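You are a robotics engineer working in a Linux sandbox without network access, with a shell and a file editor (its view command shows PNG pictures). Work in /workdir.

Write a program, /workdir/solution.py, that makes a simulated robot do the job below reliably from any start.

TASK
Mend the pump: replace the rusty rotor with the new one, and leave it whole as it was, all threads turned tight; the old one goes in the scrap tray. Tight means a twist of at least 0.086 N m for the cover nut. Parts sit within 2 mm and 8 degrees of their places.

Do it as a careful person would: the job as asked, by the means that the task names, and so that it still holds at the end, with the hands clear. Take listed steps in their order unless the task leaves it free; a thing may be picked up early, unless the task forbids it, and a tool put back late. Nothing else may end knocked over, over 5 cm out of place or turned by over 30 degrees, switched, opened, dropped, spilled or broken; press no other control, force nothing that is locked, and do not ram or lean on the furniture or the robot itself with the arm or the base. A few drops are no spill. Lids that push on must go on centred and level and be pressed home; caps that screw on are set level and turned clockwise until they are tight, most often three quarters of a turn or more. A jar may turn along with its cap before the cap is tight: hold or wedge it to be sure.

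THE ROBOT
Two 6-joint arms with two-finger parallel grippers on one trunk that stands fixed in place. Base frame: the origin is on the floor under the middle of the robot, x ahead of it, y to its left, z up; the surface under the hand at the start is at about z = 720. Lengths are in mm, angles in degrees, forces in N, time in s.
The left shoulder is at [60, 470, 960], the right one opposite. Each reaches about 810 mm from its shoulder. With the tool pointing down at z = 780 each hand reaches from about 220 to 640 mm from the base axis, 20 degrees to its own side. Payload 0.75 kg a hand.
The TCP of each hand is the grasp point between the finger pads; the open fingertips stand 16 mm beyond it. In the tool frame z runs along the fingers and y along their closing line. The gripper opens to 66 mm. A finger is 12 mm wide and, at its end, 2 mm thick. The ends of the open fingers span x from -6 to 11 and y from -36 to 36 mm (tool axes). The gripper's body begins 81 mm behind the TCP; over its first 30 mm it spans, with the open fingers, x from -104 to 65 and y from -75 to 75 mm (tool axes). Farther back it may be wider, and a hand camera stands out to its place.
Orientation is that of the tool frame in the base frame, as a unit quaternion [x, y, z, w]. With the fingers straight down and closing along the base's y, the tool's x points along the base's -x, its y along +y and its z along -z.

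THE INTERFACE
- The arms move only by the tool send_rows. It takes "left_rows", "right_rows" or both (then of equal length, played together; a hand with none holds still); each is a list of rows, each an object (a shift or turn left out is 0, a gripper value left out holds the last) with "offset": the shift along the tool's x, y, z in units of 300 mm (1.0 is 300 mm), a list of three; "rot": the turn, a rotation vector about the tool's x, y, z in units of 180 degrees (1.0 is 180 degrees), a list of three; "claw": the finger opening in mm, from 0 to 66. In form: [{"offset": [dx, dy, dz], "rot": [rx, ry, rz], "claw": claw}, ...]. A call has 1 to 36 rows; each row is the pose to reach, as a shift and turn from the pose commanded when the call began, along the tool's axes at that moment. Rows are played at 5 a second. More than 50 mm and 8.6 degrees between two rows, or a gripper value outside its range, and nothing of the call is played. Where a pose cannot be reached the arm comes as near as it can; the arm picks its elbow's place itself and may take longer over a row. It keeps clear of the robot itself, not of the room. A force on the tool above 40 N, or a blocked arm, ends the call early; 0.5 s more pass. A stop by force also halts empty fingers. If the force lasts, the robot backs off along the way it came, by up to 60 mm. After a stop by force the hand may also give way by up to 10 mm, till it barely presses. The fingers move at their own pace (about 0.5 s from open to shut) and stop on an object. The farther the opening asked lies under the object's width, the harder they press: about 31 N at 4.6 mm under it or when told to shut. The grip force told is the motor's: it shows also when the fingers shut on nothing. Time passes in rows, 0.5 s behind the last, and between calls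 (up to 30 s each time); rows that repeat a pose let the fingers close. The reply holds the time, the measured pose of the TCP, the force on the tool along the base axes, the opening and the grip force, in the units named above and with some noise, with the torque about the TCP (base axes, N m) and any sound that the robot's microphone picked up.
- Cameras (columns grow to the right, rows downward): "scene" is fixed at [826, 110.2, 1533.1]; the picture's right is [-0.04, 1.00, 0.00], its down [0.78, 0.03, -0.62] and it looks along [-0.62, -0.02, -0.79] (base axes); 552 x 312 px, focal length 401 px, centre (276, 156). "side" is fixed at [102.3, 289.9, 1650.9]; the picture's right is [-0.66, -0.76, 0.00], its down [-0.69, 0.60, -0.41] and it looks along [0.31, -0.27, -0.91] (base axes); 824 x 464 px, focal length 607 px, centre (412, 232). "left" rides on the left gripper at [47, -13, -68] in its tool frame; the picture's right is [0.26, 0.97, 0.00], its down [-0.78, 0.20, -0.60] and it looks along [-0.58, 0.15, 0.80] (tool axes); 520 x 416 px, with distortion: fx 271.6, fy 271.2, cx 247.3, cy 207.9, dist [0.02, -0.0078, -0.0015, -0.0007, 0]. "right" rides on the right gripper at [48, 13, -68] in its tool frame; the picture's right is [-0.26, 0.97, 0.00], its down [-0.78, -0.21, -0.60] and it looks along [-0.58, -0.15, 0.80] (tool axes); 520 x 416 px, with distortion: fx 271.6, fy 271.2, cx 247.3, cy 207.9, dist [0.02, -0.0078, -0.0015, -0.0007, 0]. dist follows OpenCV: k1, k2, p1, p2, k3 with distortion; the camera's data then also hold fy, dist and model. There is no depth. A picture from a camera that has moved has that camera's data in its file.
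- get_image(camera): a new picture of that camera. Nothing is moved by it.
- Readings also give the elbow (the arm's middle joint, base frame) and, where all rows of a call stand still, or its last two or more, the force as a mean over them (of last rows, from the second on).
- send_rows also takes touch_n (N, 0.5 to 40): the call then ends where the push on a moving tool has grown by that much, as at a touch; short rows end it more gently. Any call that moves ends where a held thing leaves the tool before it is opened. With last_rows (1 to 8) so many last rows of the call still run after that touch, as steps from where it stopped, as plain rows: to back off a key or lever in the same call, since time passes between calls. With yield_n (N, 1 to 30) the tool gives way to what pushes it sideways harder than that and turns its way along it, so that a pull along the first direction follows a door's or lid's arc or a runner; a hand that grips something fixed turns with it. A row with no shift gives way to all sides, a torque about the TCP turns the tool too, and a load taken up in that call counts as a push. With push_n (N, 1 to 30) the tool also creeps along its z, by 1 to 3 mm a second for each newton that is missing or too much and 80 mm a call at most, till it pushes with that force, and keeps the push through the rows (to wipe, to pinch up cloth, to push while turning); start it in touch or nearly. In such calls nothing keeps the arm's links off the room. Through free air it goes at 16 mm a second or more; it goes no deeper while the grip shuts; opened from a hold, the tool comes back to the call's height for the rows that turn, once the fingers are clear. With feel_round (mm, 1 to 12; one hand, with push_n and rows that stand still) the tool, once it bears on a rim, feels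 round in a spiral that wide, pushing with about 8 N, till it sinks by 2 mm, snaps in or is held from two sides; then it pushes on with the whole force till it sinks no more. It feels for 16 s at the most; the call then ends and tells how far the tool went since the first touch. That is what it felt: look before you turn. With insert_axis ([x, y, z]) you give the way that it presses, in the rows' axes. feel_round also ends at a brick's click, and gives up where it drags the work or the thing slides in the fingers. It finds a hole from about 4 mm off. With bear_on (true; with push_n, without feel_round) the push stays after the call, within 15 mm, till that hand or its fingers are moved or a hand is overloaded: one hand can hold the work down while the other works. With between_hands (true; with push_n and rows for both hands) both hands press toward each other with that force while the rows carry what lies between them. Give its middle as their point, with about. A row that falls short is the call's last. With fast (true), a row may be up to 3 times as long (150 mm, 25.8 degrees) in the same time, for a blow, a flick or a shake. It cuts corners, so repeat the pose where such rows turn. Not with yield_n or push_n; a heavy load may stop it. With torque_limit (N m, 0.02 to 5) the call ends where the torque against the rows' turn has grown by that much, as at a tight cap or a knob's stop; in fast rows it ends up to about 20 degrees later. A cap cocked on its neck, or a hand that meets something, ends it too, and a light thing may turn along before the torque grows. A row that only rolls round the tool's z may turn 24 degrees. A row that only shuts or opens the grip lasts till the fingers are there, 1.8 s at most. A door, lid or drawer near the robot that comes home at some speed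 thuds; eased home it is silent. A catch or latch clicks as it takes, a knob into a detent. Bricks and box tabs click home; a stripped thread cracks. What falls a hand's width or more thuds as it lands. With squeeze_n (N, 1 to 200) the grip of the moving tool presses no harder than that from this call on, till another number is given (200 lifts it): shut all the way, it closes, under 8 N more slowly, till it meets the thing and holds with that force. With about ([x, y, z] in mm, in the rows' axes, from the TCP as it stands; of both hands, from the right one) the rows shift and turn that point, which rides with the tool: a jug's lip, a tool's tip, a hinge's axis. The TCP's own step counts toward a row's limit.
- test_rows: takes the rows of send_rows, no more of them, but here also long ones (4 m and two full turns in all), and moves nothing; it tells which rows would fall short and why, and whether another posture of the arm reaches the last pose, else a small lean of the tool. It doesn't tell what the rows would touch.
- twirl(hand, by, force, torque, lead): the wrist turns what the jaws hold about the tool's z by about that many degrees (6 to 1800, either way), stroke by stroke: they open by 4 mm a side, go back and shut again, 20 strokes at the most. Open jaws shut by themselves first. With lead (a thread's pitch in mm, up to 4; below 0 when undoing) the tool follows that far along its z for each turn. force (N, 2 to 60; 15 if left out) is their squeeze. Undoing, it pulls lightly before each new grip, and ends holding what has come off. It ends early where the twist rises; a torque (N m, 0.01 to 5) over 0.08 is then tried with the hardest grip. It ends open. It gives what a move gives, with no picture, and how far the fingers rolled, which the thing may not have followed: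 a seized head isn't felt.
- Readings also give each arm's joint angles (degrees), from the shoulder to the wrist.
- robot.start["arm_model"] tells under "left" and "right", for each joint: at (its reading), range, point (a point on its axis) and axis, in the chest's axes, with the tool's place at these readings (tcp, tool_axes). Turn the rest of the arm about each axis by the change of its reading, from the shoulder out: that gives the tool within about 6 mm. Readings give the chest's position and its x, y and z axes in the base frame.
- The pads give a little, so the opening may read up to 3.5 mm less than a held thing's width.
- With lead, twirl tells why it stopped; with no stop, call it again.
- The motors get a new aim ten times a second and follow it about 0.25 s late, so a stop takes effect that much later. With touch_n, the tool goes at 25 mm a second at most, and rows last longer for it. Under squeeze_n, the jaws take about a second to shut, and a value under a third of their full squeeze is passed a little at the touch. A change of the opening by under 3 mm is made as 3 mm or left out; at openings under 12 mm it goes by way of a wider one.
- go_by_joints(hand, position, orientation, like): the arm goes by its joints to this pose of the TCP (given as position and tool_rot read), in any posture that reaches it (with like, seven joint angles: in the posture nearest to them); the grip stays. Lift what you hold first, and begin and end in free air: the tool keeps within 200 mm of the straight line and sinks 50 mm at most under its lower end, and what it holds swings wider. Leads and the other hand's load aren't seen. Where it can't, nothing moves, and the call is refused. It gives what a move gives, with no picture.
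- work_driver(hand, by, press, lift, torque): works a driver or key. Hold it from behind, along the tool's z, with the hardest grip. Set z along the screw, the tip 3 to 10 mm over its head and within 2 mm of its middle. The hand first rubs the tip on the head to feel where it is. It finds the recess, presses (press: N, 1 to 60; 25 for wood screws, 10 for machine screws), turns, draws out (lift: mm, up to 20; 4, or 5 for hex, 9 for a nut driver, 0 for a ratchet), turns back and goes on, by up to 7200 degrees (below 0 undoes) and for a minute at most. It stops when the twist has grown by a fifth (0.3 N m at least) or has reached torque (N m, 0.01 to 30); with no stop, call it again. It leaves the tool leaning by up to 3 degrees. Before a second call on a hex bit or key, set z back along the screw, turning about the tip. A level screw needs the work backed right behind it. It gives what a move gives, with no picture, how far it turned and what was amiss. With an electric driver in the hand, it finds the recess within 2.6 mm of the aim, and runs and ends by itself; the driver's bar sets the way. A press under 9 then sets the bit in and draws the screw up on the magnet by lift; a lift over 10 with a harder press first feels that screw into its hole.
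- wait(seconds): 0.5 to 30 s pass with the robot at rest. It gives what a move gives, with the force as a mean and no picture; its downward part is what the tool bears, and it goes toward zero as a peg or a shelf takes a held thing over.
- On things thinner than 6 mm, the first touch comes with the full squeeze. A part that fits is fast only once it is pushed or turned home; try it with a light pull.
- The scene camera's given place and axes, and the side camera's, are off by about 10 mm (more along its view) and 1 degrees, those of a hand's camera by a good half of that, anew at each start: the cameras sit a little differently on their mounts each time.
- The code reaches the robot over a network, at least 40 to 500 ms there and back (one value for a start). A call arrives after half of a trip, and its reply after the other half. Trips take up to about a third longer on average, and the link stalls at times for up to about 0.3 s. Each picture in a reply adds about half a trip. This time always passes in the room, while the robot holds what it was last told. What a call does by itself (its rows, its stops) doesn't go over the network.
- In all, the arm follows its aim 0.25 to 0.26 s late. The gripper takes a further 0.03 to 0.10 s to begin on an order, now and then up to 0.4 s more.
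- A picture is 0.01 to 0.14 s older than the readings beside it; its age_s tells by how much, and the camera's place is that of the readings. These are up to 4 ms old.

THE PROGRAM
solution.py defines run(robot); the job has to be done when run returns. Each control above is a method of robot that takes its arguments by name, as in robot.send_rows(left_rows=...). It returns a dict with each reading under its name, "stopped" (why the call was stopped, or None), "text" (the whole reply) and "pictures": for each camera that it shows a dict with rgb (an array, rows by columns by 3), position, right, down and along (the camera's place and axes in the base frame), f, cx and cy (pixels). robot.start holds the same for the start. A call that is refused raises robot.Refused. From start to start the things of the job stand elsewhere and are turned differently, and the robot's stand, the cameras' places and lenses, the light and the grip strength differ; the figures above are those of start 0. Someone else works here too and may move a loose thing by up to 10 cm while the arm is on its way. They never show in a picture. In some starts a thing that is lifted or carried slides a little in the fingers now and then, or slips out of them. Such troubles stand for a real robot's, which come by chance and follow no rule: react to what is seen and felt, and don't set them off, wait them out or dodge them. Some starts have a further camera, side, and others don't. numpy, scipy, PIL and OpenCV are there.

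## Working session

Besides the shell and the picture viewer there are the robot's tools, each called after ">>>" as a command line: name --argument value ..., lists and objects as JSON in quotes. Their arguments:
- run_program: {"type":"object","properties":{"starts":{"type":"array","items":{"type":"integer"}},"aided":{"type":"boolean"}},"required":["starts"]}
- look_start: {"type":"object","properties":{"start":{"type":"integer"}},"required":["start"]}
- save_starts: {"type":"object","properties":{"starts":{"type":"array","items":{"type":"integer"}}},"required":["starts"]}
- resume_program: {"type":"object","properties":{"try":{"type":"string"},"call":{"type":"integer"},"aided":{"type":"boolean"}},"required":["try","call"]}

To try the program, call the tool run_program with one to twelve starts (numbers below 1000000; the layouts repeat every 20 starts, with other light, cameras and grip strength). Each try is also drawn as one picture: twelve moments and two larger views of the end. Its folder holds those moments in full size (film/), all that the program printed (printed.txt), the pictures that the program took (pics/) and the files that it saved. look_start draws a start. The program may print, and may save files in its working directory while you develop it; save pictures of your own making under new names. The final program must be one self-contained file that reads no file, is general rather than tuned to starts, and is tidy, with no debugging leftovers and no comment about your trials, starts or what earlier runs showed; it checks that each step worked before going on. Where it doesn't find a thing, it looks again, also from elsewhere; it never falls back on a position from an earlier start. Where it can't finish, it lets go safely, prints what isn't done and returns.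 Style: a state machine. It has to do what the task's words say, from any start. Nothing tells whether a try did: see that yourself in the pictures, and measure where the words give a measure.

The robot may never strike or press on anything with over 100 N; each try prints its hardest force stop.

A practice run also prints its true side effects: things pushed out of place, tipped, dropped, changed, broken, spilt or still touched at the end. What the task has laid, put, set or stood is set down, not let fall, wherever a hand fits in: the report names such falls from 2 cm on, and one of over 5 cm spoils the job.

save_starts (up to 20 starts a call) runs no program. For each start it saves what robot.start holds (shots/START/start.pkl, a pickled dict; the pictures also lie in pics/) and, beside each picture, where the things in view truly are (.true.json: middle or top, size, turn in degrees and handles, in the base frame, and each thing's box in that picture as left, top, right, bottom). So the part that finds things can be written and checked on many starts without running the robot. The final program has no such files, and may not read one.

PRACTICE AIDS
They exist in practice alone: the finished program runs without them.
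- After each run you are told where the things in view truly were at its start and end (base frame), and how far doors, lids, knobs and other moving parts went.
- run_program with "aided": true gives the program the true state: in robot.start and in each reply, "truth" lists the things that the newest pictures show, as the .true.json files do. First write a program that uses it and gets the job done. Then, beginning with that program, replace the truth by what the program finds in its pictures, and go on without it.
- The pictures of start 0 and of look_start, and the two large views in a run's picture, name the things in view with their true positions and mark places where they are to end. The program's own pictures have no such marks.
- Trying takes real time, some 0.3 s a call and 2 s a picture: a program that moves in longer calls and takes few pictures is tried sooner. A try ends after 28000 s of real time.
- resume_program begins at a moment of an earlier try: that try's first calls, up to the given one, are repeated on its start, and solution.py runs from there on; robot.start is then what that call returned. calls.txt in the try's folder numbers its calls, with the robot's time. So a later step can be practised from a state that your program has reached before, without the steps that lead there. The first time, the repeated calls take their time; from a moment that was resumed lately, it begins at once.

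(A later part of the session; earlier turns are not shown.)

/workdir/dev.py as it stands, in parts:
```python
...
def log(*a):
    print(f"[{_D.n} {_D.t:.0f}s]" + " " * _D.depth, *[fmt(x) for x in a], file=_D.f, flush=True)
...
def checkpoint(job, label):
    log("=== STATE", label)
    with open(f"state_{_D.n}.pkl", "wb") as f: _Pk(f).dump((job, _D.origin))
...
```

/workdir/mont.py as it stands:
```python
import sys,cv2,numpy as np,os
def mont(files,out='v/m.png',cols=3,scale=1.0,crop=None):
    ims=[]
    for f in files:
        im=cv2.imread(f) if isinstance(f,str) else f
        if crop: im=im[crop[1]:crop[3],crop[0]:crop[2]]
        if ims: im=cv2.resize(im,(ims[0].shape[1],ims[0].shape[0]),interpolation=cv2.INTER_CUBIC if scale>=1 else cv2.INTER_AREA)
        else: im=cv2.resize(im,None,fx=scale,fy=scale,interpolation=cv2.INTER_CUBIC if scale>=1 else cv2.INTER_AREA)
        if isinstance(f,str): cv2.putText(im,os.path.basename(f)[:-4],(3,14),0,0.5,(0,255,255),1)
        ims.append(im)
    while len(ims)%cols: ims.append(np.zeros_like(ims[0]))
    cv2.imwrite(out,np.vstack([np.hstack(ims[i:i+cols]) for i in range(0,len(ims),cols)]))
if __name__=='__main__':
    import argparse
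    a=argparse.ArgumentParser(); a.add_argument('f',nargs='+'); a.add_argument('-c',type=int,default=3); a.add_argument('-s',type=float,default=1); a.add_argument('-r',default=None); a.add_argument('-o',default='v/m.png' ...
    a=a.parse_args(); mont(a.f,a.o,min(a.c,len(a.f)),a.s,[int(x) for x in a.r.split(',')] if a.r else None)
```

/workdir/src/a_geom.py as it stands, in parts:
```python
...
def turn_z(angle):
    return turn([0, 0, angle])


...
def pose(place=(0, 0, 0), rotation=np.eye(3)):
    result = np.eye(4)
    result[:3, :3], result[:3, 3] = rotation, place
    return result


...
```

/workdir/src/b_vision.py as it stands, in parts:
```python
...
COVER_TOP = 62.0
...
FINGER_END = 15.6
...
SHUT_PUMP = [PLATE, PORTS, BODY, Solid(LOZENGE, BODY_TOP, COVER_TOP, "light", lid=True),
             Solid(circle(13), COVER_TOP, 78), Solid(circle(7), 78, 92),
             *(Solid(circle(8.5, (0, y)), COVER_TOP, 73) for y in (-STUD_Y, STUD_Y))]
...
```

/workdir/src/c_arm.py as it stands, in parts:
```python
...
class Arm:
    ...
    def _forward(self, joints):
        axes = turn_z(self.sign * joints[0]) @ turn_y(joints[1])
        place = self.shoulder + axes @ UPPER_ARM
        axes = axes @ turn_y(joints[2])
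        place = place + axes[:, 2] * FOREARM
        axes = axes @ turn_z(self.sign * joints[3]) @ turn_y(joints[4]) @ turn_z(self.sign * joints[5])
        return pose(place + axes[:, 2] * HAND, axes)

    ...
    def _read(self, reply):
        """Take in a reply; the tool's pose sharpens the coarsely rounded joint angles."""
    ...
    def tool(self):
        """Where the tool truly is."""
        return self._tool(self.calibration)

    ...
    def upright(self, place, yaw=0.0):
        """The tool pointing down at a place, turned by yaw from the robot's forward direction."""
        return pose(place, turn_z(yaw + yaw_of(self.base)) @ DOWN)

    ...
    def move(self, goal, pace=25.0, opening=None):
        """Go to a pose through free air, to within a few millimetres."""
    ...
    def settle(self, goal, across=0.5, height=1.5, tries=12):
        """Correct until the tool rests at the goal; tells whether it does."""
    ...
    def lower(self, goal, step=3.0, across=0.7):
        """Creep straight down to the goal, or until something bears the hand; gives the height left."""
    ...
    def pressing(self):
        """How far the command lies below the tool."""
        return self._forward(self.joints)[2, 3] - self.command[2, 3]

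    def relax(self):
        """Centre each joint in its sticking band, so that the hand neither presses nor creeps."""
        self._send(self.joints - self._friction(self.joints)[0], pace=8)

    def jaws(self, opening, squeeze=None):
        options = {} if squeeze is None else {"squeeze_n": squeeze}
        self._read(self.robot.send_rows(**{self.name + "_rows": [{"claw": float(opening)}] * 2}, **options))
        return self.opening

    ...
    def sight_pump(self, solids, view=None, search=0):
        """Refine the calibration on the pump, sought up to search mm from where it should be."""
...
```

```bash
cd /workdir && cat src/c_arm.py src/d_job.py dev.py build.py exp1.py show.py util.py
```

```text
# ---------------------------------------------------------------- an arm with its hand camera

UPPER_ARM = np.array([59.55, 0.0, 300.0])
FOREARM = 300.0
HAND = 199.7
JOINT_LOW = np.array([-170, -100, 22, -170, -100, -172])
JOINT_HIGH = np.array([170, 69, 175, 170, 124, 172])
CLEAR = 135.0


class Arm:
    """Moves one hand in the bench frame, though its joints are soft, sticky and misread.

    The calibration holds six joint offsets, a shift of the arm's foot, and the shift and turn of
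    the camera on its mount. Every sight of the pump or the fingers refines it.
    """

    def __init__(self, robot, name, bench):
        self.robot, self.name = robot, name
        self.sign = -1 if name == "left" else 1
        start = robot.start
        self.shoulder = np.add(start["arm_model"][name]["point"][1], np.round(start["chest position"]))
        self.base = inverse(bench)
        self.calibration = np.zeros(15)
        self.doubt = spread([4, 0.7, 1, 3, 3, 4], [30, 30, 10], [8] * 3, [0.7] * 3)
        self._read(start)
        self.command = self._forward(self.joints)
        self.command_known = False
        self.mount = inverse(self.command) @ View(start["pictures"][name]).camera

    # Kinematics and readings

    def _forward(self, joints):
        axes = turn_z(self.sign * joints[0]) @ turn_y(joints[1])
        place = self.shoulder + axes @ UPPER_ARM
        axes = axes @ turn_y(joints[2])
        place = place + axes[:, 2] * FOREARM
        axes = axes @ turn_z(self.sign * joints[3]) @ turn_y(joints[4]) @ turn_z(self.sign * joints[5])
        return pose(place + axes[:, 2] * HAND, axes)

    def _backward(self, tool):
        wrist = tool[:3, 3] - HAND * tool[:3, 2] - self.shoulder
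        upper, crank = norm(UPPER_ARM), np.arctan2(UPPER_ARM[0], UPPER_ARM[2])
        bend = np.arccos(np.clip((wrist @ wrist - upper ** 2 - FOREARM ** 2) / (2 * upper * FOREARM), -1, 1))
        lean = (np.arctan2(norm(wrist[:2]), wrist[2])
                - np.arctan2(FOREARM * np.sin(bend), upper + FOREARM * np.cos(bend)))
        rest = (turn_z(heading(wrist)) @ turn_y(np.degrees(lean + bend))).T @ tool[:3, :3]
        return np.array([self.sign * heading(wrist), np.degrees(lean - crank), np.degrees(bend + crank),
                         self.sign * heading(rest[:, 2]), tilt_of(rest),
                         self.sign * heading([-rest[2, 0], rest[2, 1]])])

    def _slopes(self, joints):
        here = self._forward(joints)
        return np.array([difference(self._forward(joints + step), here) for step in np.eye(6) * 1e-3]).T * 1e3

    def _read(self, reply):
        """Take in a reply; the tool's pose sharpens the coarsely rounded joint angles."""
        self.reply = {key: value for key, value in reply.items() if key != "pictures"}
        joints = np.delete(reply[self.name + "_joint angles"], 2)
        tool = pose(reply[self.name + "_position"], Rotation.from_quat(reply[self.name + "_tool_rot"]).as_matrix())
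        slopes = self._slopes(joints)
        error = difference(tool, self._forward(joints))
        self.joints = joints + np.linalg.solve(slopes.T @ slopes + 4 * np.eye(6), slopes.T @ error)
        self.opening = reply[self.name + "_width"]

    def _tool(self, calibration):
        return pose(calibration[6:9]) @ self.base @ self._forward(self.joints + calibration[:6])

    def _lens(self, calibration):
        return nudged(self.mount, calibration[9:])

    @property
    def tool(self):
        """Where the tool truly is."""
        return self._tool(self.calibration)

    def joints_for(self, goal):
        return self._backward(inverse(pose(self.calibration[6:9]) @ self.base) @ goal) - self.calibration[:6]

    def reaches(self, goal, spare=0.0):
        joints = self.joints_for(goal)
        return bool(np.all((joints > JOINT_LOW + spare) & (joints < JOINT_HIGH)))

    def upright(self, place, yaw=0.0):
        """The tool pointing down at a place, turned by yaw from the robot's forward direction."""
        return pose(place, turn_z(yaw + yaw_of(self.base)) @ DOWN)

    # Motion

    def _friction(self, joints):
        """How far each joint sags from its command, and half the band in which it sticks."""
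        tool = self._forward(joints)
        sag = 1.07 + 0.004 * (norm((tool[:3, 3] - self.shoulder)[:2]) - 410)
        return np.array([0, sag, 0.35, 0, 0, 0]), np.array([0.09, sag - 0.27, 0.4, 0.12, 0.12, 0.12])

    def _send(self, joints, pace=25.0, hold=0, opening=None, **options):
        """Command a straight move to the pose of these joint angles."""
        goal = self._forward(joints)
        change = difference(inverse(self.command) @ goal, pose())
        count = int(max(1, np.ceil(norm(change[:3]) / pace), np.ceil(norm(change[3:]) / 8)))
        count = min(count, 36 - hold)
        rows = [{"offset": (change[:3] * share / 300).tolist(), "rot": (change[3:] * share / 180).tolist()}
                for share in np.minimum(np.arange(1, count + hold + 1) / count, 1)]
        if opening is not None:
            rows[0]["claw"] = float(opening)
        self._read(self.robot.send_rows(**{self.name + "_rows": rows}, **options))
        self.command = goal
        if self.reply["stopped"] or "out of reach" in self.reply["text"]:
            self.command, self.command_known = self._forward(self.joints), False
            return False
        return True

    def _aim(self, goal):
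        """The joint command under which the arm comes to rest at the goal."""
        joints = self.joints_for(goal)
        sag, band = self._friction(joints)
        return joints - sag + band * np.clip((joints - self.joints) / 0.3, -1, 1)

    def move(self, goal, pace=25.0, opening=None):
        """Go to a pose through free air, to within a few millimetres."""
        if not self.reaches(goal):
            raise Trouble(f"the {self.name} hand can't reach that far")
        joints = self._aim(goal)
        if not self.command_known or abs(joints[5] - self.joints[5]) > 120:
            command = self._forward(joints)
            self._read(self.robot.go_by_joints(
                hand=self.name, position=command[:3, 3].tolist(), like=np.insert(joints, 2, 0).tolist(),
                orientation=Rotation.from_matrix(command[:3, :3]).as_quat().tolist()))
            self.command_known = not self.reply["stopped"]
            self.command = command if self.command_known else self._forward(self.joints)
            if opening is not None:
                self.jaws(opening)
        else:
            self._send(joints, pace, 1, opening)
        if not self.command_known:
            raise Trouble(f"the {self.name} hand was stopped on its way")

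    def correct(self, goal):
        """One feedback step toward a near pose, stepping over each joint's sticking band."""
        weights = np.array([3, 3, 3, 1.5, 1.5, 4])
        slopes = self._slopes(self.joints) * weights[:, None]
        error = difference(self._forward(self.joints_for(goal)), self._forward(self.joints)) * weights
        step = np.linalg.solve(slopes.T @ slopes + 2 * np.eye(6), slopes.T @ error)
        sag, band = self._friction(self.joints)
        command = self._backward(self.command)
        slack = np.maximum(band - np.sign(step) * (command + sag - self.joints), 0)
        urge = np.clip(step / [0.04, 0.15, 0.15, 0.15, 0.1, 0.2], -1, 1) ** 3
        return self._send(command + 0.85 * step + urge * slack, hold=1)

    def settle(self, goal, across=0.5, height=1.5, tries=12):
        """Correct until the tool rests at the goal; tells whether it does."""
        for attempt in range(tries + 1):
            error = difference(goal, self.tool)
            if norm(error[:2]) < across and abs(error[2]) < height and norm(error[3:]) < 1.2:
                return True
            if attempt == tries or not self.correct(goal):
                return False

    def lower(self, goal, step=3.0, across=0.7):
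        """Creep straight down to the goal, or until something bears the hand; gives the height left."""
        stuck = 0
        for _ in range(40):
            before = self.tool
            error = difference(goal, before)
            if error[2] > -0.7 or stuck >= 3:
                break
            drop = min(step, -error[2]) * (1.0 if norm(error[:2]) < across else 0.4)
            if not self.correct(raised(goal, -error[2] - drop)):
                break
            stuck = stuck + 1 if before[2, 3] - self.tool[2, 3] < 0.25 and self.pressing() > 0 else 0
        return self.tool[2, 3] - goal[2, 3]

    def pressing(self):
        """How far the command lies below the tool."""
        return self._forward(self.joints)[2, 3] - self.command[2, 3]

    def relax(self):
        """Centre each joint in its sticking band, so that the hand neither presses nor creeps."""
        self._send(self.joints - self._friction(self.joints)[0], pace=8)

    def jaws(self, opening, squeeze=None):
        options = {} if squeeze is None else {"squeeze_n": squeeze}
        self._read(self.robot.send_rows(**{self.name + "_rows": [{"claw": float(opening)}] * 2}, **options))
        return self.opening

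    def twirl(self, **options):
        self._read(self.robot.twirl(hand=self.name, **options))
        self.command = self._forward(self.joints - self._friction(self.joints)[0])
        self.command_known = False
        return self.reply["text"]

    # Sight

    def look(self):
        view = View(self.robot.get_image(camera=self.name)["pictures"][self.name])
        view.tool, view.lens = self.tool, self._lens(self.calibration)
        view.camera = view.tool @ view.lens
        for finger in fingers(self.opening, 55):
            view.blank(finger.corners, 2, view.lens)
        dark = cv2.morphologyEx((view.maps["value"] < 80).astype(np.uint8), cv2.MORPH_OPEN, np.ones((9, 9)))
        labels = cv2.connectedComponents(dark)[1]
        body = np.isin(labels, labels[-1]) & (dark > 0)
        body[:int(view.project(np.zeros(3), view.lens)[1]) - 40] = False
        view.maps["free"][cv2.dilate(body.astype(np.uint8), np.ones((7, 7))) > 0] = 0
        return view

    def sight_fingers(self):
        """Find the camera's place on the hand from the fingers at three openings."""
        shots = []
        for opening in (20, 42, 66):
            self.jaws(opening)
            view = View(self.robot.get_image(camera=self.name)["pictures"][self.name])
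            shots.append((view, fingers(self.opening, colour="dark"), self._lens))
        shifts = grid(np.arange(-18, 19, 1.5), np.arange(-18, 19, 1.5), np.arange(-28, 29, 4)) @ self.mount[:3, :3].T
        contrast = 0
        for view, solids, _ in shots:
            dark = cv2.GaussianBlur((view.maps["value"] < 90).astype(np.float32), (0, 0), 2)
            for _, points, outward, _ in visible_edges(view, solids, self.mount):
                for side in (-1, 1):
                    probes = (points + 2 * side * outward)[::4] - shifts[:, None]
                    contrast = contrast - side * view.sample(dark, view.project(probes, self.mount)).sum(1)
        guess = np.r_[self.calibration[:9], shifts[np.argmax(contrast)], 0, 0, 0]
        fit = Fit(shots, self.calibration, self.doubt, (10, 6, 3, 2), guess)
        if fit.score > 0.6:
            self.calibration, self.doubt = fit.values, fit.covariance
        return fit.score > 0.6

    def sight_pump(self, solids, view=None, search=0):
        """Refine the calibration on the pump, sought up to search mm from where it should be."""
        view = view or self.look()
        shots = [(view, solids, lambda values: self._tool(values) @ self._lens(values))]
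        doubt = self.doubt + spread([0, 0.02, 0.03, 0.08, 0.08, 0.1], [0.25] * 3, [0] * 6)
        guess, reaches = self.calibration.copy(), (8, 4, 2, 2)
        if search:
            steps = np.arange(-search, search + 1, 2.5)
            shifts = grid(steps, steps, [0])
            guess[6:9] -= shifts[pump_likeness(view, shifted_poses(shifts)).argmax()]
            reaches = (16, 12, 8, 8, 5, 3, 2, 2)
        fit = Fit(shots, self.calibration, doubt, reaches, guess)
        if fit.score < 0.5 or fit.hits < 50:
            return False
        self.calibration, self.doubt = fit.values, fit.covariance
        view.tool, view.lens = self.tool, self._lens(self.calibration)
        view.camera = view.tool @ view.lens
        return True


class Job:
    def __init__(self, robot):
        self.robot = robot
        views = [View(p) for p in robot.start["pictures"].values()]
        self.bench = find_pump(views, 720)
        self.arms = {name: Arm(robot, name, self.bench) for name in ("left", "right")}

    def park(self, arm):
        place = apply(arm.base, [300, -arm.sign * 400, 1010])
        arm.move(arm.upright(place), 45)

    def calibrate(self, arm):
        side = -arm.sign
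        place = np.array([-15, side * 55, 165.])
        arm.move(arm.upright(place), 40)
        arm.sight_fingers()
        model = SHUT_PUMP[:5] + SHUT_PUMP[6:] + [RUSTY_END]
        arm.sight_pump(model, search=60)
        for p, yaw in (([-10, side * 50, 150], -side * 80), ([-50, side * 90, 200], -side * 40), ([-15, side * 50, 135], 0)):
            arm.move(arm.upright(p, yaw))
            arm.sight_pump(model, search=10)

# ================= development wrapper =================
import pickle as _pk, base64 as _b64, time as _time, traceback as _tb, re as _re
np.set_printoptions(precision=2, suppress=True, linewidth=220)
class _D: n = 0; f = None; views = []; t = 0; truth = None; depth = 0; fits = []
def log(*a):
    print(f"[{_D.n} {_D.t:.0f}s]" + " " * _D.depth, *[fmt(x) for x in a], file=_D.f, flush=True)
def fmt(x):
    if isinstance(x, np.ndarray) and x.shape == (4, 4):
        z = x[:3, 2] * (1 if x[2, 2] > 0 else -1)
        return f"<{x[0,3]:.1f} {x[1,3]:.1f} {x[2,3]:.1f} yaw {yaw_of(x) if x[2,2]>0 else wrap(yaw_of(x)+180):.0f} lean {np.degrees(np.arcsin(z[0])):.1f} {np.degrees(np.arcsin(z[1])):.1f}{'' if x[2,2]>0 else ' v'}>"
    if isinstance(x, (float, np.floating)): return f"{x:.2f}"
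    if isinstance(x, (list, tuple)): return "[" + " ".join(fmt(y) for y in x[:6]) + "]" if not (x and isinstance(x[0], Solid)) else "solids"
    if isinstance(x, View): return f"view{getattr(x,'n','')}"
    if hasattr(x, "name"): return x.name
    if isinstance(x, Fit): return f"Fit({x.hits} {x.score:.2f})"
    return str(x) if isinstance(x, (str, np.ndarray, int, bool, np.bool_, dict, type(None))) else type(x).__name__
class _Proxy:
    def __init__(s, robot): s.r = robot; s.start = robot.start; s.Refused = robot.Refused
    def __getattr__(s, name):
        f = getattr(s.r, name)
        def call(**k):
            try: r = f(**k)
            except s.Refused as e: log("REFUSED", name, str(e)); raise
            _D.n += 1; _D.t = r.get("t", _D.t)
            if name == "get_image":
                r["pictures"][k["camera"]]["n"] = _D.n
                if r.get("truth"):
                    _D.truth = r["truth"]; o = _D.origin
                    line = "; ".join(f"{t['name']} {np.array(t['centre'])-o} y{t['yaw']} t{t['tilt']}" for t in r["truth"] if t["name"] in ("rotor", "rusty rotor", "pump cover", "cover nut") or "ring" in t["name"] or "outer" in t["name"])
                    if line != getattr(_D, "last", None): log("   TRUTH", line)
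                    _D.last = line
            else:
                h = k.get("hand") or ("left" if "left_rows" in k else "right")
                ex = [l for l in r["text"].split("\n") if not l.startswith(("t:", "left_", "right_", "chest", "left joints", "right joints", "stops so far"))]
                if h + "_position" in r: log("   .", name, h, {a: b for a, b in k.items() if not a.endswith("rows") and a not in ("hand", "position", "orientation", "like")} or "", str(r[h + "_position"]), "F", str(r[h + "_contact_force"]), "T", str(r[h + "_torque"]), "w", r[h + "_width"], r[h + "_grasp_force"])
                if ex: log("   SAYS", " | ".join(ex))
            return r
        return call
def _trace(owner, name, extra=None):
    f = getattr(owner, name) if owner else globals()[name]
    def g(*a, **k):
        _D.depth += 1
        try: r = f(*a, **k)
        except Trouble as e: _D.depth -= 1; log(name, *a, "TROUBLE", str(e)); raise
        _D.depth -= 1
        log(name, *a, *[f"{p}={fmt(q)}" for p, q in k.items()], "->", r if not isinstance(r, str) or len(r) < 60 else "", *(extra(*a) if extra else [])); return r
    g.__name__ = name
    if owner: setattr(owner, name, g)
    else: globals()[name] = g
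_vi = View.__init__
def _view_init(s, picture):
    _vi(s, picture); s.n = picture.get("n", 0); s.rec = dict(n=s.n, pic={k: v for k, v in picture.items() if k != "rgb"}, png=cv2.imencode(".png", picture["rgb"])[1], d=s.__dict__); _D.views.append(s.rec)
    for old in _D.views[:-12]: _pack(old)
def _pack(rec):
    if "d" in rec:
        d = rec.pop("d"); rec.update({k: d[k] for k in ("camera", "tool", "lens", "opening") if k in d}); rec["free"] = np.packbits(d["maps"]["free"] > 0.5)
View.__init__ = _view_init
_fi = Fit.__init__
def _fit_init(s, shots, prior, cov, reaches, guess=None):
    _fi(s, shots, prior, cov, reaches, guess)
    log("   fit", [v for v, _, _ in shots], s.hits, s.score, "" if len(prior) < 15 or len(shots) > 1 else difference(shots[0][2](s.values) @ pose([0, 0, 95]), shots[0][2](prior) @ pose([0, 0, 95])))
    for view, camera_of, X, px, nn in s.matches: view.rec.setdefault("fits", []).append((view.project(X, camera_of(s.values)).astype(np.float32), px.astype(np.float32), s.score))
Fit.__init__ = _fit_init
for _n in ("move", "correct", "settle", "lower", "relax", "twirl", "lift", "press", "turn_wrist"):
    if hasattr(Arm, _n): _trace(Arm, _n, lambda s, *a: ["at", s.tool, "press", s.pressing()])
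for _n in ("sight_fingers", "sight_pump"): _trace(Arm, _n)
for _n in [n for n in list(globals()) if n.startswith(("find_", "fit_", "free_"))]: _trace(None, _n)
for _n, _f in list(vars(Job).items()):
    if callable(_f) and not _n.startswith("_") and _n not in ("run", "step") + tuple(globals().get("_QUIET", ())): _trace(Job, _n)
class _Pk(_pk.Pickler):
    def persistent_id(s, o):
        if isinstance(o, _Proxy): return ("robot",)
        if isinstance(o, type) and o.__name__ in globals() and globals()[o.__name__] is o and o is not Rotation: return ("class", o.__name__)
        if isinstance(o, View): return ("view", {k: v for k, v in o.__dict__.items() if k not in ("maps", "rec")}, o.rec["pic"], o.rec["png"], np.packbits(o.maps["free"] > 0.5))
class _Up(_pk.Unpickler):
    def persistent_load(s, i):
        if i[0] == "robot": return _D.robot
        if i[0] == "class": return globals()[i[1]]
        v = View(dict(i[2], rgb=cv2.imdecode(i[3], 1))); v.__dict__.update(i[1]); v.maps["free"] = np.unpackbits(i[4]).reshape(v.maps["free"].shape).astype(np.float32); return v
def checkpoint(job, label):
    log("=== STATE", label)
    with open(f"state_{_D.n}.pkl", "wb") as f: _Pk(f).dump((job, _D.origin))
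if hasattr(Job, "step"):
    _step = Job.step
    def _step2(s): checkpoint(s, fmt(s.state)); return _step(s)
    Job.step = _step2
def run(robot):
    import io
    _D.f = open("log.txt", "w"); _D.robot = proxy = _Proxy(robot); t0 = _time.time(); c0 = _time.process_time()
    _D.origin = next((np.array(t["centre"]) - [0, 0, 66] for t in robot.start.get("truth") or [] if t["name"] == "pump cover"), np.zeros(3))
    try:
        if _RESUME:
            _D.n = _RESUME[0]; job, _D.origin = _Up(io.BytesIO(_b64.b64decode(_RESUME[1]))).load()
        else: job = Job(proxy)
        if "experiment" in globals(): experiment(job, proxy)
        else: job.run()
    except Exception: log("CRASH", _tb.format_exc()); print(_tb.format_exc()[-600:])
    finally:
        log("END real", _time.time() - t0, "cpu", _time.process_time() - c0)
        for rec in _D.views: _pack(rec)
        _pk.dump(_D.views, open("views.pkl", "wb"))
import sys,glob,base64,argparse
a=argparse.ArgumentParser(); a.add_argument('--final',action='store_true'); a.add_argument('--resume',nargs=2); a.add_argument('--exp'); a=a.parse_args()
s=''.join(open(f).read() for f in sorted(glob.glob('src/*.py')))
open('sol.py','w').write(s)
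if not a.final:
    s+='\n_RESUME='+(repr((int(a.resume[1]),base64.b64encode(open(f'runs/{a.resume[0]}/state_{a.resume[1]}.pkl','rb').read()))) if a.resume else 'None')+'\n'+open('dev.py').read()
    if a.exp: s+=open(a.exp).read()
open('solution.py','w').write(s); exec(compile(s,'solution.py','exec'),{'__name__':'x'})
def experiment(job, robot):
    L, R = job.arms['left'], job.arms['right']
    job.park(L); job.calibrate(R); job.park(R); job.calibrate(L)
    log(L.calibration, np.sqrt(np.diag(L.doubt))); log(R.calibration)
    checkpoint(job, 'calibrated')
    g = L.upright([0, 48, COVER_TOP + 3.2 + FINGER_END])
    L.move(raised(g, 22), opening=26); L.sight_pump(SHUT_PUMP); L.settle(raised(g, 14)); L.sight_pump(SHUT_PUMP)
    L.lower(g); L.sight_pump(SHUT_PUMP); L.relax(); L.jaws(0, 15); L.sight_pump(SHUT_PUMP)
    checkpoint(job, 'gripped')
    L.twirl(by=-360, force=25, lead=-1.25); L.sight_pump(SHUT_PUMP)
    L.twirl(by=-1800, force=25, lead=-1.25); L.sight_pump(SHUT_PUMP)
    checkpoint(job, 'end')
"""show.py RUN n1 n2 ... [-s scale] [-c cols] [-r crop] [-n nofits] : views by call number, with fit overlays"""
import pickle,cv2,numpy as np,sys
from mont import mont
def recs(run): return {r['n']:r for r in pickle.load(open(f'runs/{run}/views.pkl','rb'))}
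def load(r):
    from sol import View
    v=View(dict(r['pic'],rgb=cv2.imdecode(r['png'],1))); v.n=r['n']; v.rgb=cv2.imdecode(r['png'],1)
    for k in('camera','tool','lens','opening'):
        if k in r: setattr(v,k,r[k])
    v.maps['free']=np.unpackbits(r['free']).reshape(v.maps['free'].shape).astype(np.float32); return v
def dots(im,uv,k,col,off=(0,0)):
    for u in np.clip(uv,-2000,2000): cv2.circle(im,tuple(np.round(((u-off+.5)*k-.5)*16).astype(int)),14,col,-1,cv2.LINE_AA,4)
def img(r,k=1,crop=None,fits=True):
    im=cv2.imdecode(r['png'],1)[:,:,::-1]; crop=crop or [0,0,im.shape[1],im.shape[0]]
    im=cv2.resize(im[crop[1]:crop[3],crop[0]:crop[2]],None,fx=k,fy=k,interpolation=cv2.INTER_CUBIC if k>=1 else cv2.INTER_AREA)
    if fits:
        for uv,px,sc in r.get('fits',[]):
            g=np.linalg.norm(uv-px,axis=1)<1.2; dots(im,uv[g],k,(0,255,0),crop[:2]); dots(im,uv[~g],k,(0,0,255),crop[:2])
    cv2.putText(im,str(r['n']),(3,14),0,0.5,(0,255,255),1); return im
if __name__=='__main__':
    import argparse
    a=argparse.ArgumentParser(); a.add_argument('run'); a.add_argument('ns',nargs='*'); a.add_argument('-c',type=int,default=3); a.add_argument('-s',type=float,default=1); a.add_argument('-r'); a.add_argument('-n',action='store_true'); a=a.parse_args()
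    R=recs(a.run); ns=[]
    for n in a.ns: ns+=[m for m in R if int(n.split(':')[0])<=m<=int(n.split(':')[-1])]
    if not ns: print(list(R))
    else: mont([img(R[n],a.s,[int(x) for x in a.r.split(',')] if a.r else None,not a.n) for n in ns],cols=min(a.c,len(ns)))
import pickle,json,glob,numpy as np
def truth(s):
    T={}
    for f in sorted(glob.glob(f'shots/{s}/pics/*.true.json')):
        for t in json.load(open(f))['things']:
            k=(t['name'],tuple(t.get('centre',t.get('top'))))
            T[k]=t
    return list(T.values())
def start(s): return pickle.load(open(f'shots/{s}/start.pkl','rb'))
```

```bash
cd /workdir && tail -12 runs/007_start1/calls.txt | cut -c1-300; ls runs/007_start1 runs/007_start1/film; python3 show.py 007_start1 30 36 44 47 49 51 -s 1 -c 3
```

```text
40 43.2 s send_rows
41 44.2 s send_rows
42 45.3 s send_rows
43 46.3 s send_rows
44 46.4 s get_image
45 47.6 s send_rows
46 49.2 s send_rows
47 49.3 s get_image
48 80.8 s twirl
49 80.9 s get_image
50 83.2 s twirl
51 83.3 s get_image
runs/007_start1:
calls.txt
film
film.png
log.txt
pics
printed.txt
solution.py
state_30.pkl
state_47.pkl
state_51.pkl
views.pkl

runs/007_start1/film:
00_0s.png
01_5s.png
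02_12s.png
03_19s.png
04_25s.png
05_30s.png
06_30s.png
07_36s.png
08_41s.png
09_46s.png
10_81s.png
11_83s.png
```

View /workdir/v/m.png

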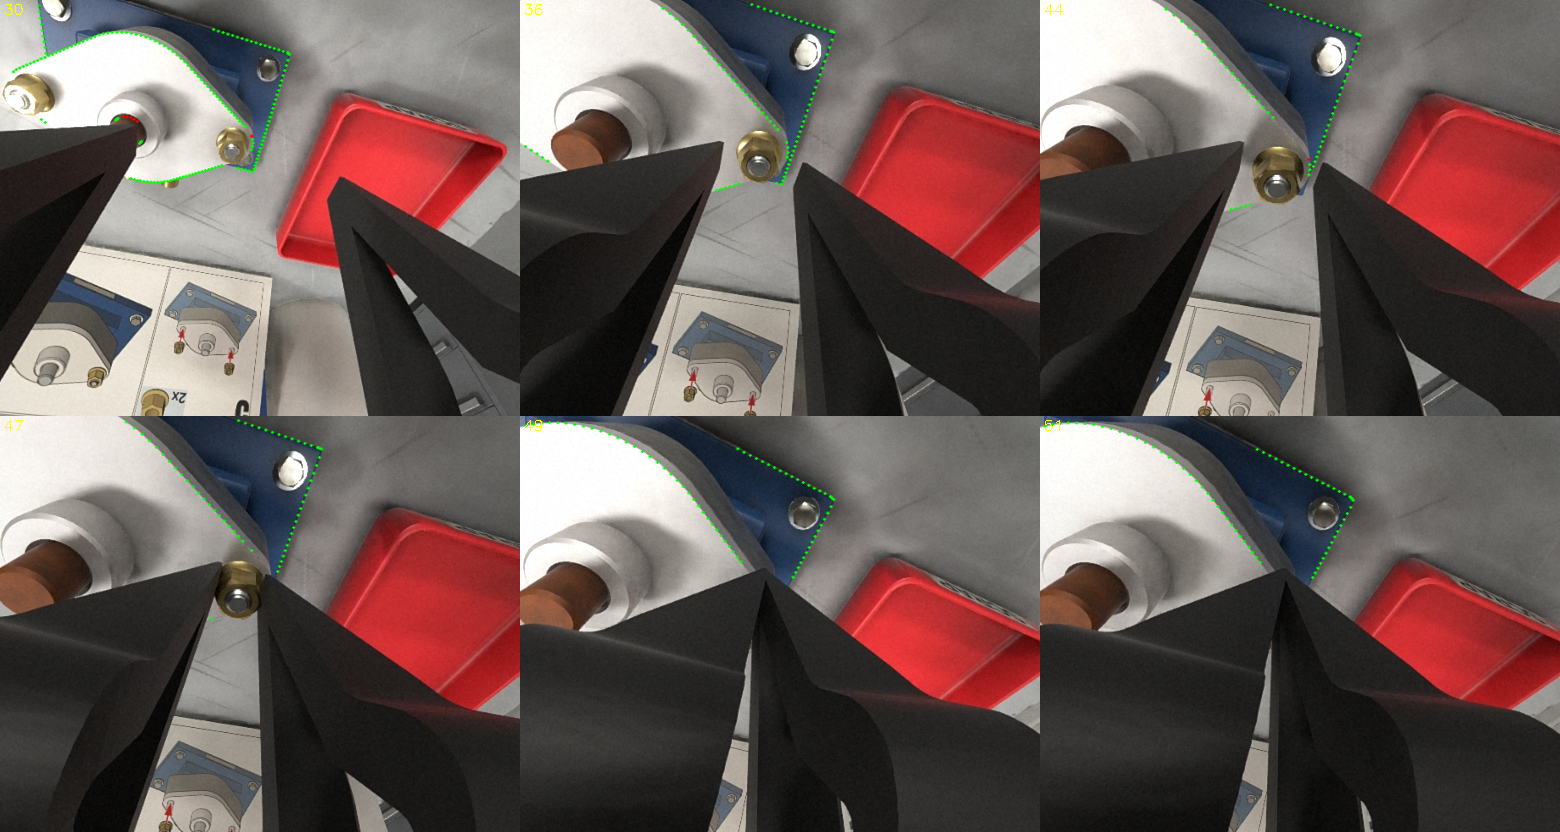

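```bash
cd /workdir
cat > exp2.py <<'E'
def roll(self, angle, per=20, **options):
    n = int(np.ceil(abs(angle) / per))
    rows = [{"rot": [0, 0, -angle * min(k / n, 1) / 180]} for k in range(1, n + 2)]
    self._read(self.robot.send_rows(**{self.name + "_rows": rows}, **options))
    self.command = self.command @ pose(rotation=turn_z(-angle))
    if self.reply["stopped"]: self.command = self._forward(self.joints)
    log("roll", angle, self.tool, self.joints, self.pressing())
def experiment(job, robot):
    L, R = job.arms['left'], job.arms['right']
    z = COVER_TOP + 3.0 + FINGER_END
    G = lambda yaw, dz=0: L.upright([0, 48, z + dz], yaw) @ pose([-1, 0, 0])
    L.move(G(-100, 30), opening=24); L.sight_pump(SHUT_PUMP)
    L.move(G(-210, 22)); L.sight_pump(SHUT_PUMP); L.settle(G(-210, 14)); L.sight_pump(SHUT_PUMP)
    L.lower(G(-210)); L.sight_pump(SHUT_PUMP); L.relax()
    checkpoint(job, 'at nut')
    for k in range(4):
        L.jaws(0, 25); L.sight_pump(SHUT_PUMP)
        for j in range(3):
            roll(L, 100); L.sight_pump(SHUT_PUMP)
        checkpoint(job, 'stroke')
        L.jaws(24); L.sight_pump(SHUT_PUMP)
        roll(L, -300); L.sight_pump(SHUT_PUMP)
        L.settle(G(-210, L.tool[2, 3] - z)); L.relax()
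E
python3 build.py --resume 007_start1 30 --exp exp2.py
```

```text
(no output)
```

>>> resume_program --try "007_start1" --call 30 --aided true

```text
start 1: the program ran to its end; ended at 119 s after 78 calls; force stops 0; side effects: none; picture: runs/008_start1/film.png
truly, at the start (base frame, mm): rotor middle [383.0, -211.0, 751.0], turned 112.0 degrees; pump cover middle [320.0, 20.0, 786.0], turned -90.0 degrees; cover nut middle [320.0, 68.0, 788.0], turned -90.0 degrees; cover nut middle [320.0, -28.0, 788.0], turned -90.0 degrees; rusty rotor middle [320.0, 20.0, 781.0], turned -90.0 degrees; scrap top [360.0, 190.0, 724.0], turned -90.0 degrees; scrap tray middle [360.0, 190.0, 735.0], turned -90.0 degrees; rotor rest middle [426.0, -181.0, 731.0], turned -129.0 degrees; kitchen roll middle [570.0, 220.0, 835.0], turned 90.0 degrees; leaflet middle [584.0, -62.0, 853.0], turned -90.0 degrees; folded blue shorts middle [279.0, -462.0, 744.0], turned -89.0 degrees; folded blue shorts middle [283.0, -458.0, 728.0], turned -91.0 degrees
truly, at the end (base frame, mm): rotor middle [383.0, -211.0, 751.0], turned 112.0 degrees; pump cover middle [320.0, 20.0, 786.0], turned -90.0 degrees; cover nut middle [320.0, 68.0, 792.0], turned 29.0 degrees; cover nut middle [320.0, -28.0, 788.0], turned -90.0 degrees; rusty rotor middle [320.0, 20.0, 781.0], turned -90.0 degrees; scrap top [360.0, 190.0, 724.0], turned -90.0 degrees; scrap tray middle [360.0, 190.0, 735.0], turned -90.0 degrees; folded blue shorts middle [279.0, -462.0, 744.0], turned -89.0 degrees; folded blue shorts middle [283.0, -458.0, 728.0], turned -91.0 degrees; rotor rest middle [426.0, -181.0, 731.0], turned -129.0 degrees; leaflet middle [584.0, -62.0, 853.0], turned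 -90.0 degrees; kitchen roll middle [570.0, 220.0, 835.0], turned 90.0 degrees
```

```bash
cd /workdir && grep -v sight_pump runs/008_start1/log.txt | sed -e 's/TRUTH.*cover \[[^]]*\] y[^;]*;/T/' -e 's/; cover nut \[  0. -48.*//' | cut -c1-210 | tail -n +25; python3 show.py 008_start1
```

```text
[43 50s]  correct left <-0.9 48.5 82.8 yaw 150 lean -0.0 -0.0 v> -> True at <-1.3 48.7 82.2 yaw 150 lean 0.2 -0.2 v> press -1.96
[44 51s]      . send_rows left  [314.8, 65.5, 802.1] F [-0.3, 2.2, 1.4] T [-0.01, 0.02, 0.02] w 23.50 0.10
[44 51s]  correct left <-0.9 48.5 80.6 yaw 150 lean -0.0 -0.0 v> -> True at <-1.6 49.5 79.9 yaw 150 lean 0.3 -0.4 v> press -3.06
[44 51s] lower left <-0.9 48.5 80.6 yaw 150 lean -0.0 -0.0 v> -> -0.74 at <-1.6 49.5 79.9 yaw 150 lean 0.3 -0.4 v> press -3.06
[45 51s]     fit [view45] 62 0.91 [-0.2   0.25  0.01  0.02  0.07  0.04]
[46 52s]     . send_rows left  [314.8, 65.4, 802.2] F [-0.8, 0.7, -1.1] T [-0.04, -0.03, -0.03] w 23.50 0.10
[46 52s] relax left -> None at <-1.8 49.7 79.9 yaw 150 lean 0.4 -0.4 v> press -12.75
[46 52s] === STATE at nut
[47 54s]    . send_rows left {'squeeze_n': 25} [314.6, 65.0, 802.3] F [-1.9, 0.0, 0.3] T [0.03, -0.12, -0.03] w 12.20 25.90
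[48 54s]     fit [view48] 63 0.97 [-0.02  0.07 -0.15 -0.01  0.04  0.03]
[49 56s]    . send_rows left  [315.8, 61.6, 803.0] F [2.7, -5.2, -6.2] T [-0.22, -0.14, -0.06] w 12.20 25.80
[49 56s] roll 100 <-0.9 45.8 80.5 yaw -110 lean -0.1 0.4 v> [ 56.7   35.73  87.98   3.71  53.86 -53.79] -11.95
[50 56s]     T cover nut [ 0. 48. 68.] y9.0 t0
[50 56s]     fit [view50] 80 0.81 [-0.11  0.59  0.16  0.12 -0.02 -0.08]
[51 58s]    . send_rows left  [319.3, 63.8, 803.3] F [4.4, -5.8, -1.2] T [-0.04, -0.17, -0.02] w 12.20 26.70
[51 58s] roll 100 <2.5 48.5 80.9 yaw -10 lean -0.2 0.1 v> [56.28 35.76 87.85  3.49 54.03 46.  ] -11.70
[52 58s]     T cover nut [ 0. 48. 68.] y110.0 t0
[52 58s]     fit [view52] 60 0.77 [-0.19 -0.62 -0.25 -0.14 -0.1  -0.15]
[53 60s]    . send_rows left  [317.2, 66.1, 803.4] F [-0.7, 0.8, 6.5] T [-0.04, 0.01, -0.07] w 12.20 26.00
[53 60s] roll 100 <0.3 50.4 80.9 yaw 90 lean 0.2 -0.5 v> [ 56.28  35.73  87.86   3.6   54.96 146.2 ] -11.55
[54 60s]     T cover nut [ 0. 48. 69.] y-150.0 t0
[54 60s]     fit [view54] 72 0.96 [-0.01 -0.19 -0.06  0.05  0.   -0.01]
[54 60s] === STATE stroke
[55 61s]    . send_rows left  [316.8, 65.7, 803.5] F [0.0, -1.1, -0.5] T [0.01, -0.03, -0.02] w 24.30 0.00
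[56 61s]     fit [view56] 59 0.91 [ 0.04 -0.2   0.03 -0.   -0.02  0.  ]
[57 65s]    . send_rows left  [315.8, 64.7, 803.0] F [2.6, -2.8, 0.1] T [0.16, 0.06, 0.0] w 24.30 0.00
[57 65s] roll -300 <-1.1 48.6 80.3 yaw 150 lean 0.1 -0.2 v> [  56.49   35.7    88.03    3.69   54.52 -153.4 ] -11.99
[58 65s]     fit [view58] 63 0.90 [ 0.21  0.35  0.03  0.02  0.04 -0.  ]
[58 65s] settle left <-0.9 48.5 80.4 yaw 150 lean -0.0 -0.0 v> -> True at <-0.9 48.9 80.4 yaw 150 lean 0.2 -0.2 v> press -11.99
[59 66s]     . send_rows left  [315.8, 64.9, 803.0] F [-0.7, 0.9, -1.3] T [-0.04, -0.09, 0.01] w 24.30 0.00
[59 66s] relax left -> None at <-0.9 49.1 80.4 yaw 150 lean 0.2 -0.2 v> press -12.94
[60 68s]    . send_rows left {'squeeze_n': 25} [315.6, 64.7, 803.1] F [-1.0, 1.0, -1.2] T [-0.07, -0.17, 0.0] w 12.20 26.30
[61 68s]     fit [view61] 62 0.91 [ 0.1  -0.06  0.05 -0.04  0.02  0.05]
[62 70s]    . send_rows left  [316.4, 62.9, 803.6] F [0.9, -2.4, -4.6] T [-0.12, -0.02, 0.0] w 12.20 26.30
[62 70s] roll 100 <-0.2 47.0 80.9 yaw -110 lean 0.0 0.2 v> [ 56.51  35.69  87.92   3.82  54.21 -53.79] -12.33
[63 70s]     T cover nut [ 0. 48. 69.] y-50.0 t0
[63 70s]     fit [view63] 68 0.72 [-0.21  0.65  0.21  0.13  0.02 -0.03]
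[64 72s]    . send_rows left  [318.2, 63.7, 804.0] F [1.1, 0.2, 0.8] T [-0.14, -0.22, -0.03] w 12.20 26.00
[64 72s] roll 100 <1.4 48.4 81.6 yaw -10 lean -0.1 0.0 v> [56.36 35.69 87.82  3.58 54.3  46.22] -11.92
[65 72s]     T cover nut [ 0. 48. 70.] y50.0 t0
[65 72s]     fit [view65] 69 0.82 [-0.25 -0.51 -0.23 -0.15 -0.11 -0.11]
[66 74s]    . send_rows left  [317.3, 65.2, 804.2] F [1.5, -0.1, 4.7] T [0.13, 0.05, -0.05] w 12.20 26.50
[66 74s] roll 100 <0.2 49.6 81.6 yaw 90 lean 0.0 -0.2 v> [ 56.35  35.63  87.87   3.58  54.78 146.2 ] -11.70
[67 74s]     T cover nut [ 0. 48. 70.] y150.0 t0
[67 74s]     fit [view67] 73 0.97 [-0.04 -0.39 -0.17  0.03  0.02  0.02]
[67 74s] === STATE stroke
[68 75s]    . send_rows left  [317.0, 65.0, 804.3] F [0.8, -0.5, -0.5] T [0.08, -0.03, -0.04] w 24.30 0.00
[69 75s]     fit [view69] 61 0.94 [ 0.12 -0.17 -0.02 -0.   -0.02  0.03]
[70 80s]    . send_rows left  [316.7, 64.3, 804.1] F [0.4, -0.9, -0.2] T [0.06, 0.01, 0.0] w 24.30 0.10
[70 80s] roll -300 <-0.2 48.0 81.3 yaw 150 lean -0.2 -0.1 v> [  56.49   35.61   87.94    3.5    54.51 -153.01] -11.82
[71 80s]     fit [view71] 70 0.91 [-0.05  0.14  0.12 -0.02  0.1   0.02]
[72 81s]      . send_rows left  [316.3, 64.1, 804.1] F [2.4, -2.8, 0.1] T [0.09, 0.06, -0.01] w 24.30 0.10
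[72 81s]  correct left <-0.9 48.5 81.3 yaw 150 lean -0.0 -0.0 v> -> True at <-0.7 48.0 81.3 yaw 150 lean 0.0 -0.0 v> press -11.90
[73 82s]      . send_rows left  [316.2, 64.3, 804.0] F [2.2, -3.6, 0.8] T [0.11, 0.03, 0.0] w 24.30 0.00
[73 82s]  correct left <-0.9 48.5 81.3 yaw 150 lean -0.0 -0.0 v> -> True at <-0.8 48.2 81.2 yaw 150 lean 0.0 -0.0 v> press -12.23
[73 82s] settle left <-0.9 48.5 81.3 yaw 150 lean -0.0 -0.0 v> -> True at <-0.8 48.2 81.2 yaw 150 lean 0.0 -0.0 v> press -12.23
[74 83s]     . send_rows left  [316.2, 64.4, 804.0] F [-0.8, 0.6, -0.6] T [-0.05, -0.11, -0.01] w 24.30 0.10
[74 83s] relax left -> None at <-0.8 48.3 81.2 yaw 150 lean 0.1 -0.0 v> press -12.97
[75 84s]    . send_rows left {'squeeze_n': 25} [316.3, 64.4, 804.3] F [-1.1, 1.1, -0.3] T [-0.06, -0.12, -0.01] w 12.20 26.20
[76 84s]     T cover nut [ 0. 48. 70.] y149.0 t0
[76 84s]     fit [view76] 67 0.92 [ 0.24  0.24 -0.02  0.01  0.01  0.05]
[77 86s]    . send_rows left  [316.8, 63.2, 804.7] F [2.6, -3.3, -0.6] T [0.1, 0.08, -0.05] w 12.20 25.60
[77 86s] roll 100 <-0.0 47.4 81.9 yaw -110 lean -0.1 0.2 v> [ 56.49  35.56  87.9    3.7   54.38 -53.7 ] -12.22
[78 86s]     T cover nut [ 0. 48. 70.] y-111.0 t0
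[78 86s]     fit [view78] 72 0.77 [-0.18  0.63  0.34  0.12  0.03 -0.05]
[79 88s]    . send_rows left  [317.6, 63.8, 805.0] F [-0.4, 1.2, -1.0] T [-0.05, -0.16, -0.03] w 12.20 26.00
[79 88s] roll 100 <0.7 48.6 82.6 yaw -10 lean -0.1 -0.0 v> [56.43 35.54 87.87  3.52 54.47 46.32] -11.93
[80 88s]     T cover nut [ 0. 48. 71.] y-11.0 t0
[80 88s]     fit [view80] 78 0.91 [-0.22 -0.57 -0.19 -0.15 -0.11 -0.09]
[81 90s]    . send_rows left  [317.0, 64.4, 805.2] F [-0.4, 2.4, 1.0] T [-0.05, -0.16, -0.07] w 12.20 26.10
[81 90s] roll 100 <-0.1 48.7 82.6 yaw 89 lean -0.1 -0.1 v> [ 56.44  35.54  87.81   3.52  54.79 146.21] -11.74
[82 90s]     T cover nut [ 0. 48. 71.] y89.0 t0
[82 90s]     fit [view82] 69 0.92 [ 0.27 -0.19 -0.11  0.03 -0.03  0.05]
[82 90s] === STATE stroke
[83 91s]    . send_rows left  [316.8, 64.1, 805.3] F [-0.3, 1.7, -0.8] T [-0.03, -0.04, -0.02] w 24.00 0.10
[84 91s]     fit [view84] 62 0.95 [ 0.03 -0.11  0.08 -0.   -0.01  0.03]
[85 95s]    . send_rows left  [317.1, 63.7, 805.3] F [1.2, -3.2, 0.0] T [0.01, 0.0, 0.02] w 24.00 0.00
[85 95s] roll -300 <0.2 47.6 82.6 yaw 150 lean -0.2 0.1 v> [  56.46   35.49   87.9     3.6    54.49 -153.08] -11.66
[86 95s]     fit [view86] 71 0.85 [ 0.1   0.37 -0.16  0.04  0.07  0.05]
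[87 97s]      . send_rows left  [315.9, 64.3, 805.1] F [1.7, -3.1, 0.1] T [0.08, 0.06, 0.01] w 24.00 0.00
[87 97s]  correct left <-0.9 48.5 82.4 yaw 150 lean -0.0 -0.0 v> -> True at <-0.8 48.7 82.2 yaw 150 lean 0.0 -0.2 v> press -11.93
[87 97s] settle left <-0.9 48.5 82.4 yaw 150 lean -0.0 -0.0 v> -> True at <-0.8 48.7 82.2 yaw 150 lean 0.0 -0.2 v> press -11.93
[88 97s]     . send_rows left  [315.8, 64.2, 805.1] F [-1.5, 1.8, -0.2] T [-0.08, -0.08, -0.03] w 24.00 0.10
[88 97s] relax left -> None at <-0.9 48.6 82.2 yaw 150 lean 0.0 -0.1 v> press -12.97
[89 99s]    . send_rows left {'squeeze_n': 25} [316.0, 64.3, 805.2] F [-0.5, 0.8, -0.5] T [-0.1, -0.12, 0.0] w 12.20 25.90
[90 99s]     fit [view90] 63 0.90 [-0.15  0.08  0.07 -0.01  0.05  0.05]
[91 101s]    . send_rows left  [316.4, 62.7, 805.5] F [2.0, -4.3, 0.1] T [0.12, 0.07, -0.05] w 12.20 26.20
[91 101s] roll 100 <-0.5 47.1 82.6 yaw -111 lean -0.1 0.2 v> [ 56.59  35.48  87.88   3.62  54.4  -53.99] -12.57
[92 101s]     T cover nut [ 0. 48. 71.] y-171.0 t0
[92 101s]     fit [view92] 87 0.90 [-0.03  0.59  0.43  0.12 -0.01 -0.04]
[93 103s]    . send_rows left  [318.2, 63.8, 806.0] F [1.7, -1.1, -0.1] T [-0.03, -0.21, -0.04] w 12.20 26.50
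[93 103s] roll 100 <1.3 48.8 83.6 yaw -11 lean -0.3 -0.0 v> [56.41 35.44 87.83  3.38 54.5  46.  ] -12.04
[94 103s]     T cover nut [ 0. 48. 72.] y-71.0 t0
[94 103s]     fit [view94] 74 0.87 [-0.33 -0.72 -0.27 -0.17 -0.08 -0.11]
[95 105s]    . send_rows left  [316.9, 65.0, 806.4] F [-0.8, 0.1, 3.4] T [0.01, -0.05, -0.03] w 12.20 26.40
[95 105s] roll 100 <-0.2 49.4 83.7 yaw 89 lean -0.1 -0.2 v> [ 56.44  35.39  87.83   3.42  55.03 146.32] -11.68
[96 105s]     T cover nut [ 0. 48. 72.] y29.0 t0
[96 105s]     fit [view96] 73 0.95 [ 0.35 -0.36 -0.31  0.03 -0.03  0.05]
[96 105s] === STATE stroke
[97 106s]    . send_rows left  [316.6, 64.7, 806.5] F [-0.8, 1.6, 0.2] T [0.0, -0.02, 0.0] w 24.30 0.20
[98 106s]     fit [view98] 64 0.94 [ 0.14 -0.14  0.05 -0.   -0.03  0.02]
[99 110s]    . send_rows left  [316.5, 63.5, 806.4] F [1.6, -2.5, -0.3] T [-0.01, 0.03, 0.0] w 24.30 0.00
[99 110s] roll -300 <-0.2 47.4 83.4 yaw 150 lean -0.2 0.1 v> [  56.52   35.39   87.83    3.6    54.73 -153.3 ] -11.67
[100 110s]     fit [view100] 71 0.85 [ 0.33  0.65  0.06  0.1   0.03 -0.01]
[101 112s]      . send_rows left  [316.1, 64.0, 806.0] F [0.8, -3.1, -0.1] T [-0.08, -0.1, -0.03] w 24.30 0.00
[101 112s]  correct left <-0.9 48.5 83.4 yaw 150 lean -0.0 -0.0 v> -> True at <-0.3 48.5 83.0 yaw 150 lean -0.0 -0.1 v> press -12.12
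[102 113s]      . send_rows left  [315.6, 64.7, 806.1] F [1.0, -3.0, -1.3] T [-0.09, -0.1, 0.0] w 24.30 0.10
[102 113s]  correct left <-0.9 48.5 83.4 yaw 150 lean -0.0 -0.0 v> -> True at <-0.8 49.2 83.1 yaw 150 lean 0.1 -0.3 v> press -13.68
[103 114s]      . send_rows left  [315.6, 64.7, 805.6] F [3.6, -4.6, -0.6] T [0.09, 0.07, -0.04] w 24.30 0.00
[103 114s]  correct left <-0.9 48.5 83.4 yaw 150 lean -0.0 -0.0 v> -> True at <-0.8 49.3 82.6 yaw 150 lean 0.1 -0.2 v> press -14.51
[104 115s]      . send_rows left  [315.4, 64.7, 805.7] F [1.0, -0.9, -1.8] T [-0.08, -0.08, -0.01] w 24.30 0.10
[104 115s]  correct left <-0.9 48.5 83.4 yaw 150 lean -0.0 -0.0 v> -> True at <-1.0 49.3 82.8 yaw 150 lean 0.1 -0.2 v> press -15.83
[105 116s]      . send_rows left  [315.2, 64.9, 805.9] F [-0.8, 1.5, -1.6] T [-0.07, -0.04, 0.0] w 24.30 0.20
[105 116s]  correct left <-0.9 48.5 83.4 yaw 150 lean -0.0 -0.0 v> -> True at <-1.2 49.5 82.9 yaw 150 lean 0.1 -0.2 v> press -16.64
[106 117s]      . send_rows left  [314.4, 63.8, 806.1] F [0.0, -0.7, -0.9] T [0.06, 0.07, -0.02] w 24.30 0.00
[106 117s]  correct left <-0.9 48.5 83.4 yaw 150 lean -0.0 -0.0 v> -> True at <-2.0 48.3 83.1 yaw 150 lean 0.0 -0.2 v> press -17.48
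[107 118s]      . send_rows left  [315.2, 64.0, 806.4] F [-0.5, 1.5, -1.7] T [-0.02, -0.03, 0.0] w 24.30 0.00
[107 118s]  correct left <-0.9 48.5 83.4 yaw 150 lean -0.0 -0.0 v> -> True at <-1.2 48.5 83.4 yaw 150 lean 0.0 -0.1 v> press -17.48
[107 118s] settle left <-0.9 48.5 83.4 yaw 150 lean -0.0 -0.0 v> -> True at <-1.2 48.5 83.4 yaw 150 lean 0.0 -0.1 v> press -17.48
[108 119s]     . send_rows left  [315.6, 63.2, 806.5] F [0.2, -0.8, -0.5] T [-0.05, -0.09, -0.02] w 24.30 0.10
[108 119s] relax left -> None at <-0.9 47.7 83.5 yaw 150 lean -0.1 0.1 v> press -12.85
[108 119s] END real 107.64 cpu 2.41
[32, 34, 38, 45, 48, 50, 52, 54, 56, 58, 61, 63, 65, 67, 69, 71, 76, 78, 80, 82, 84, 86, 90, 92, 94, 96, 98, 100]
```

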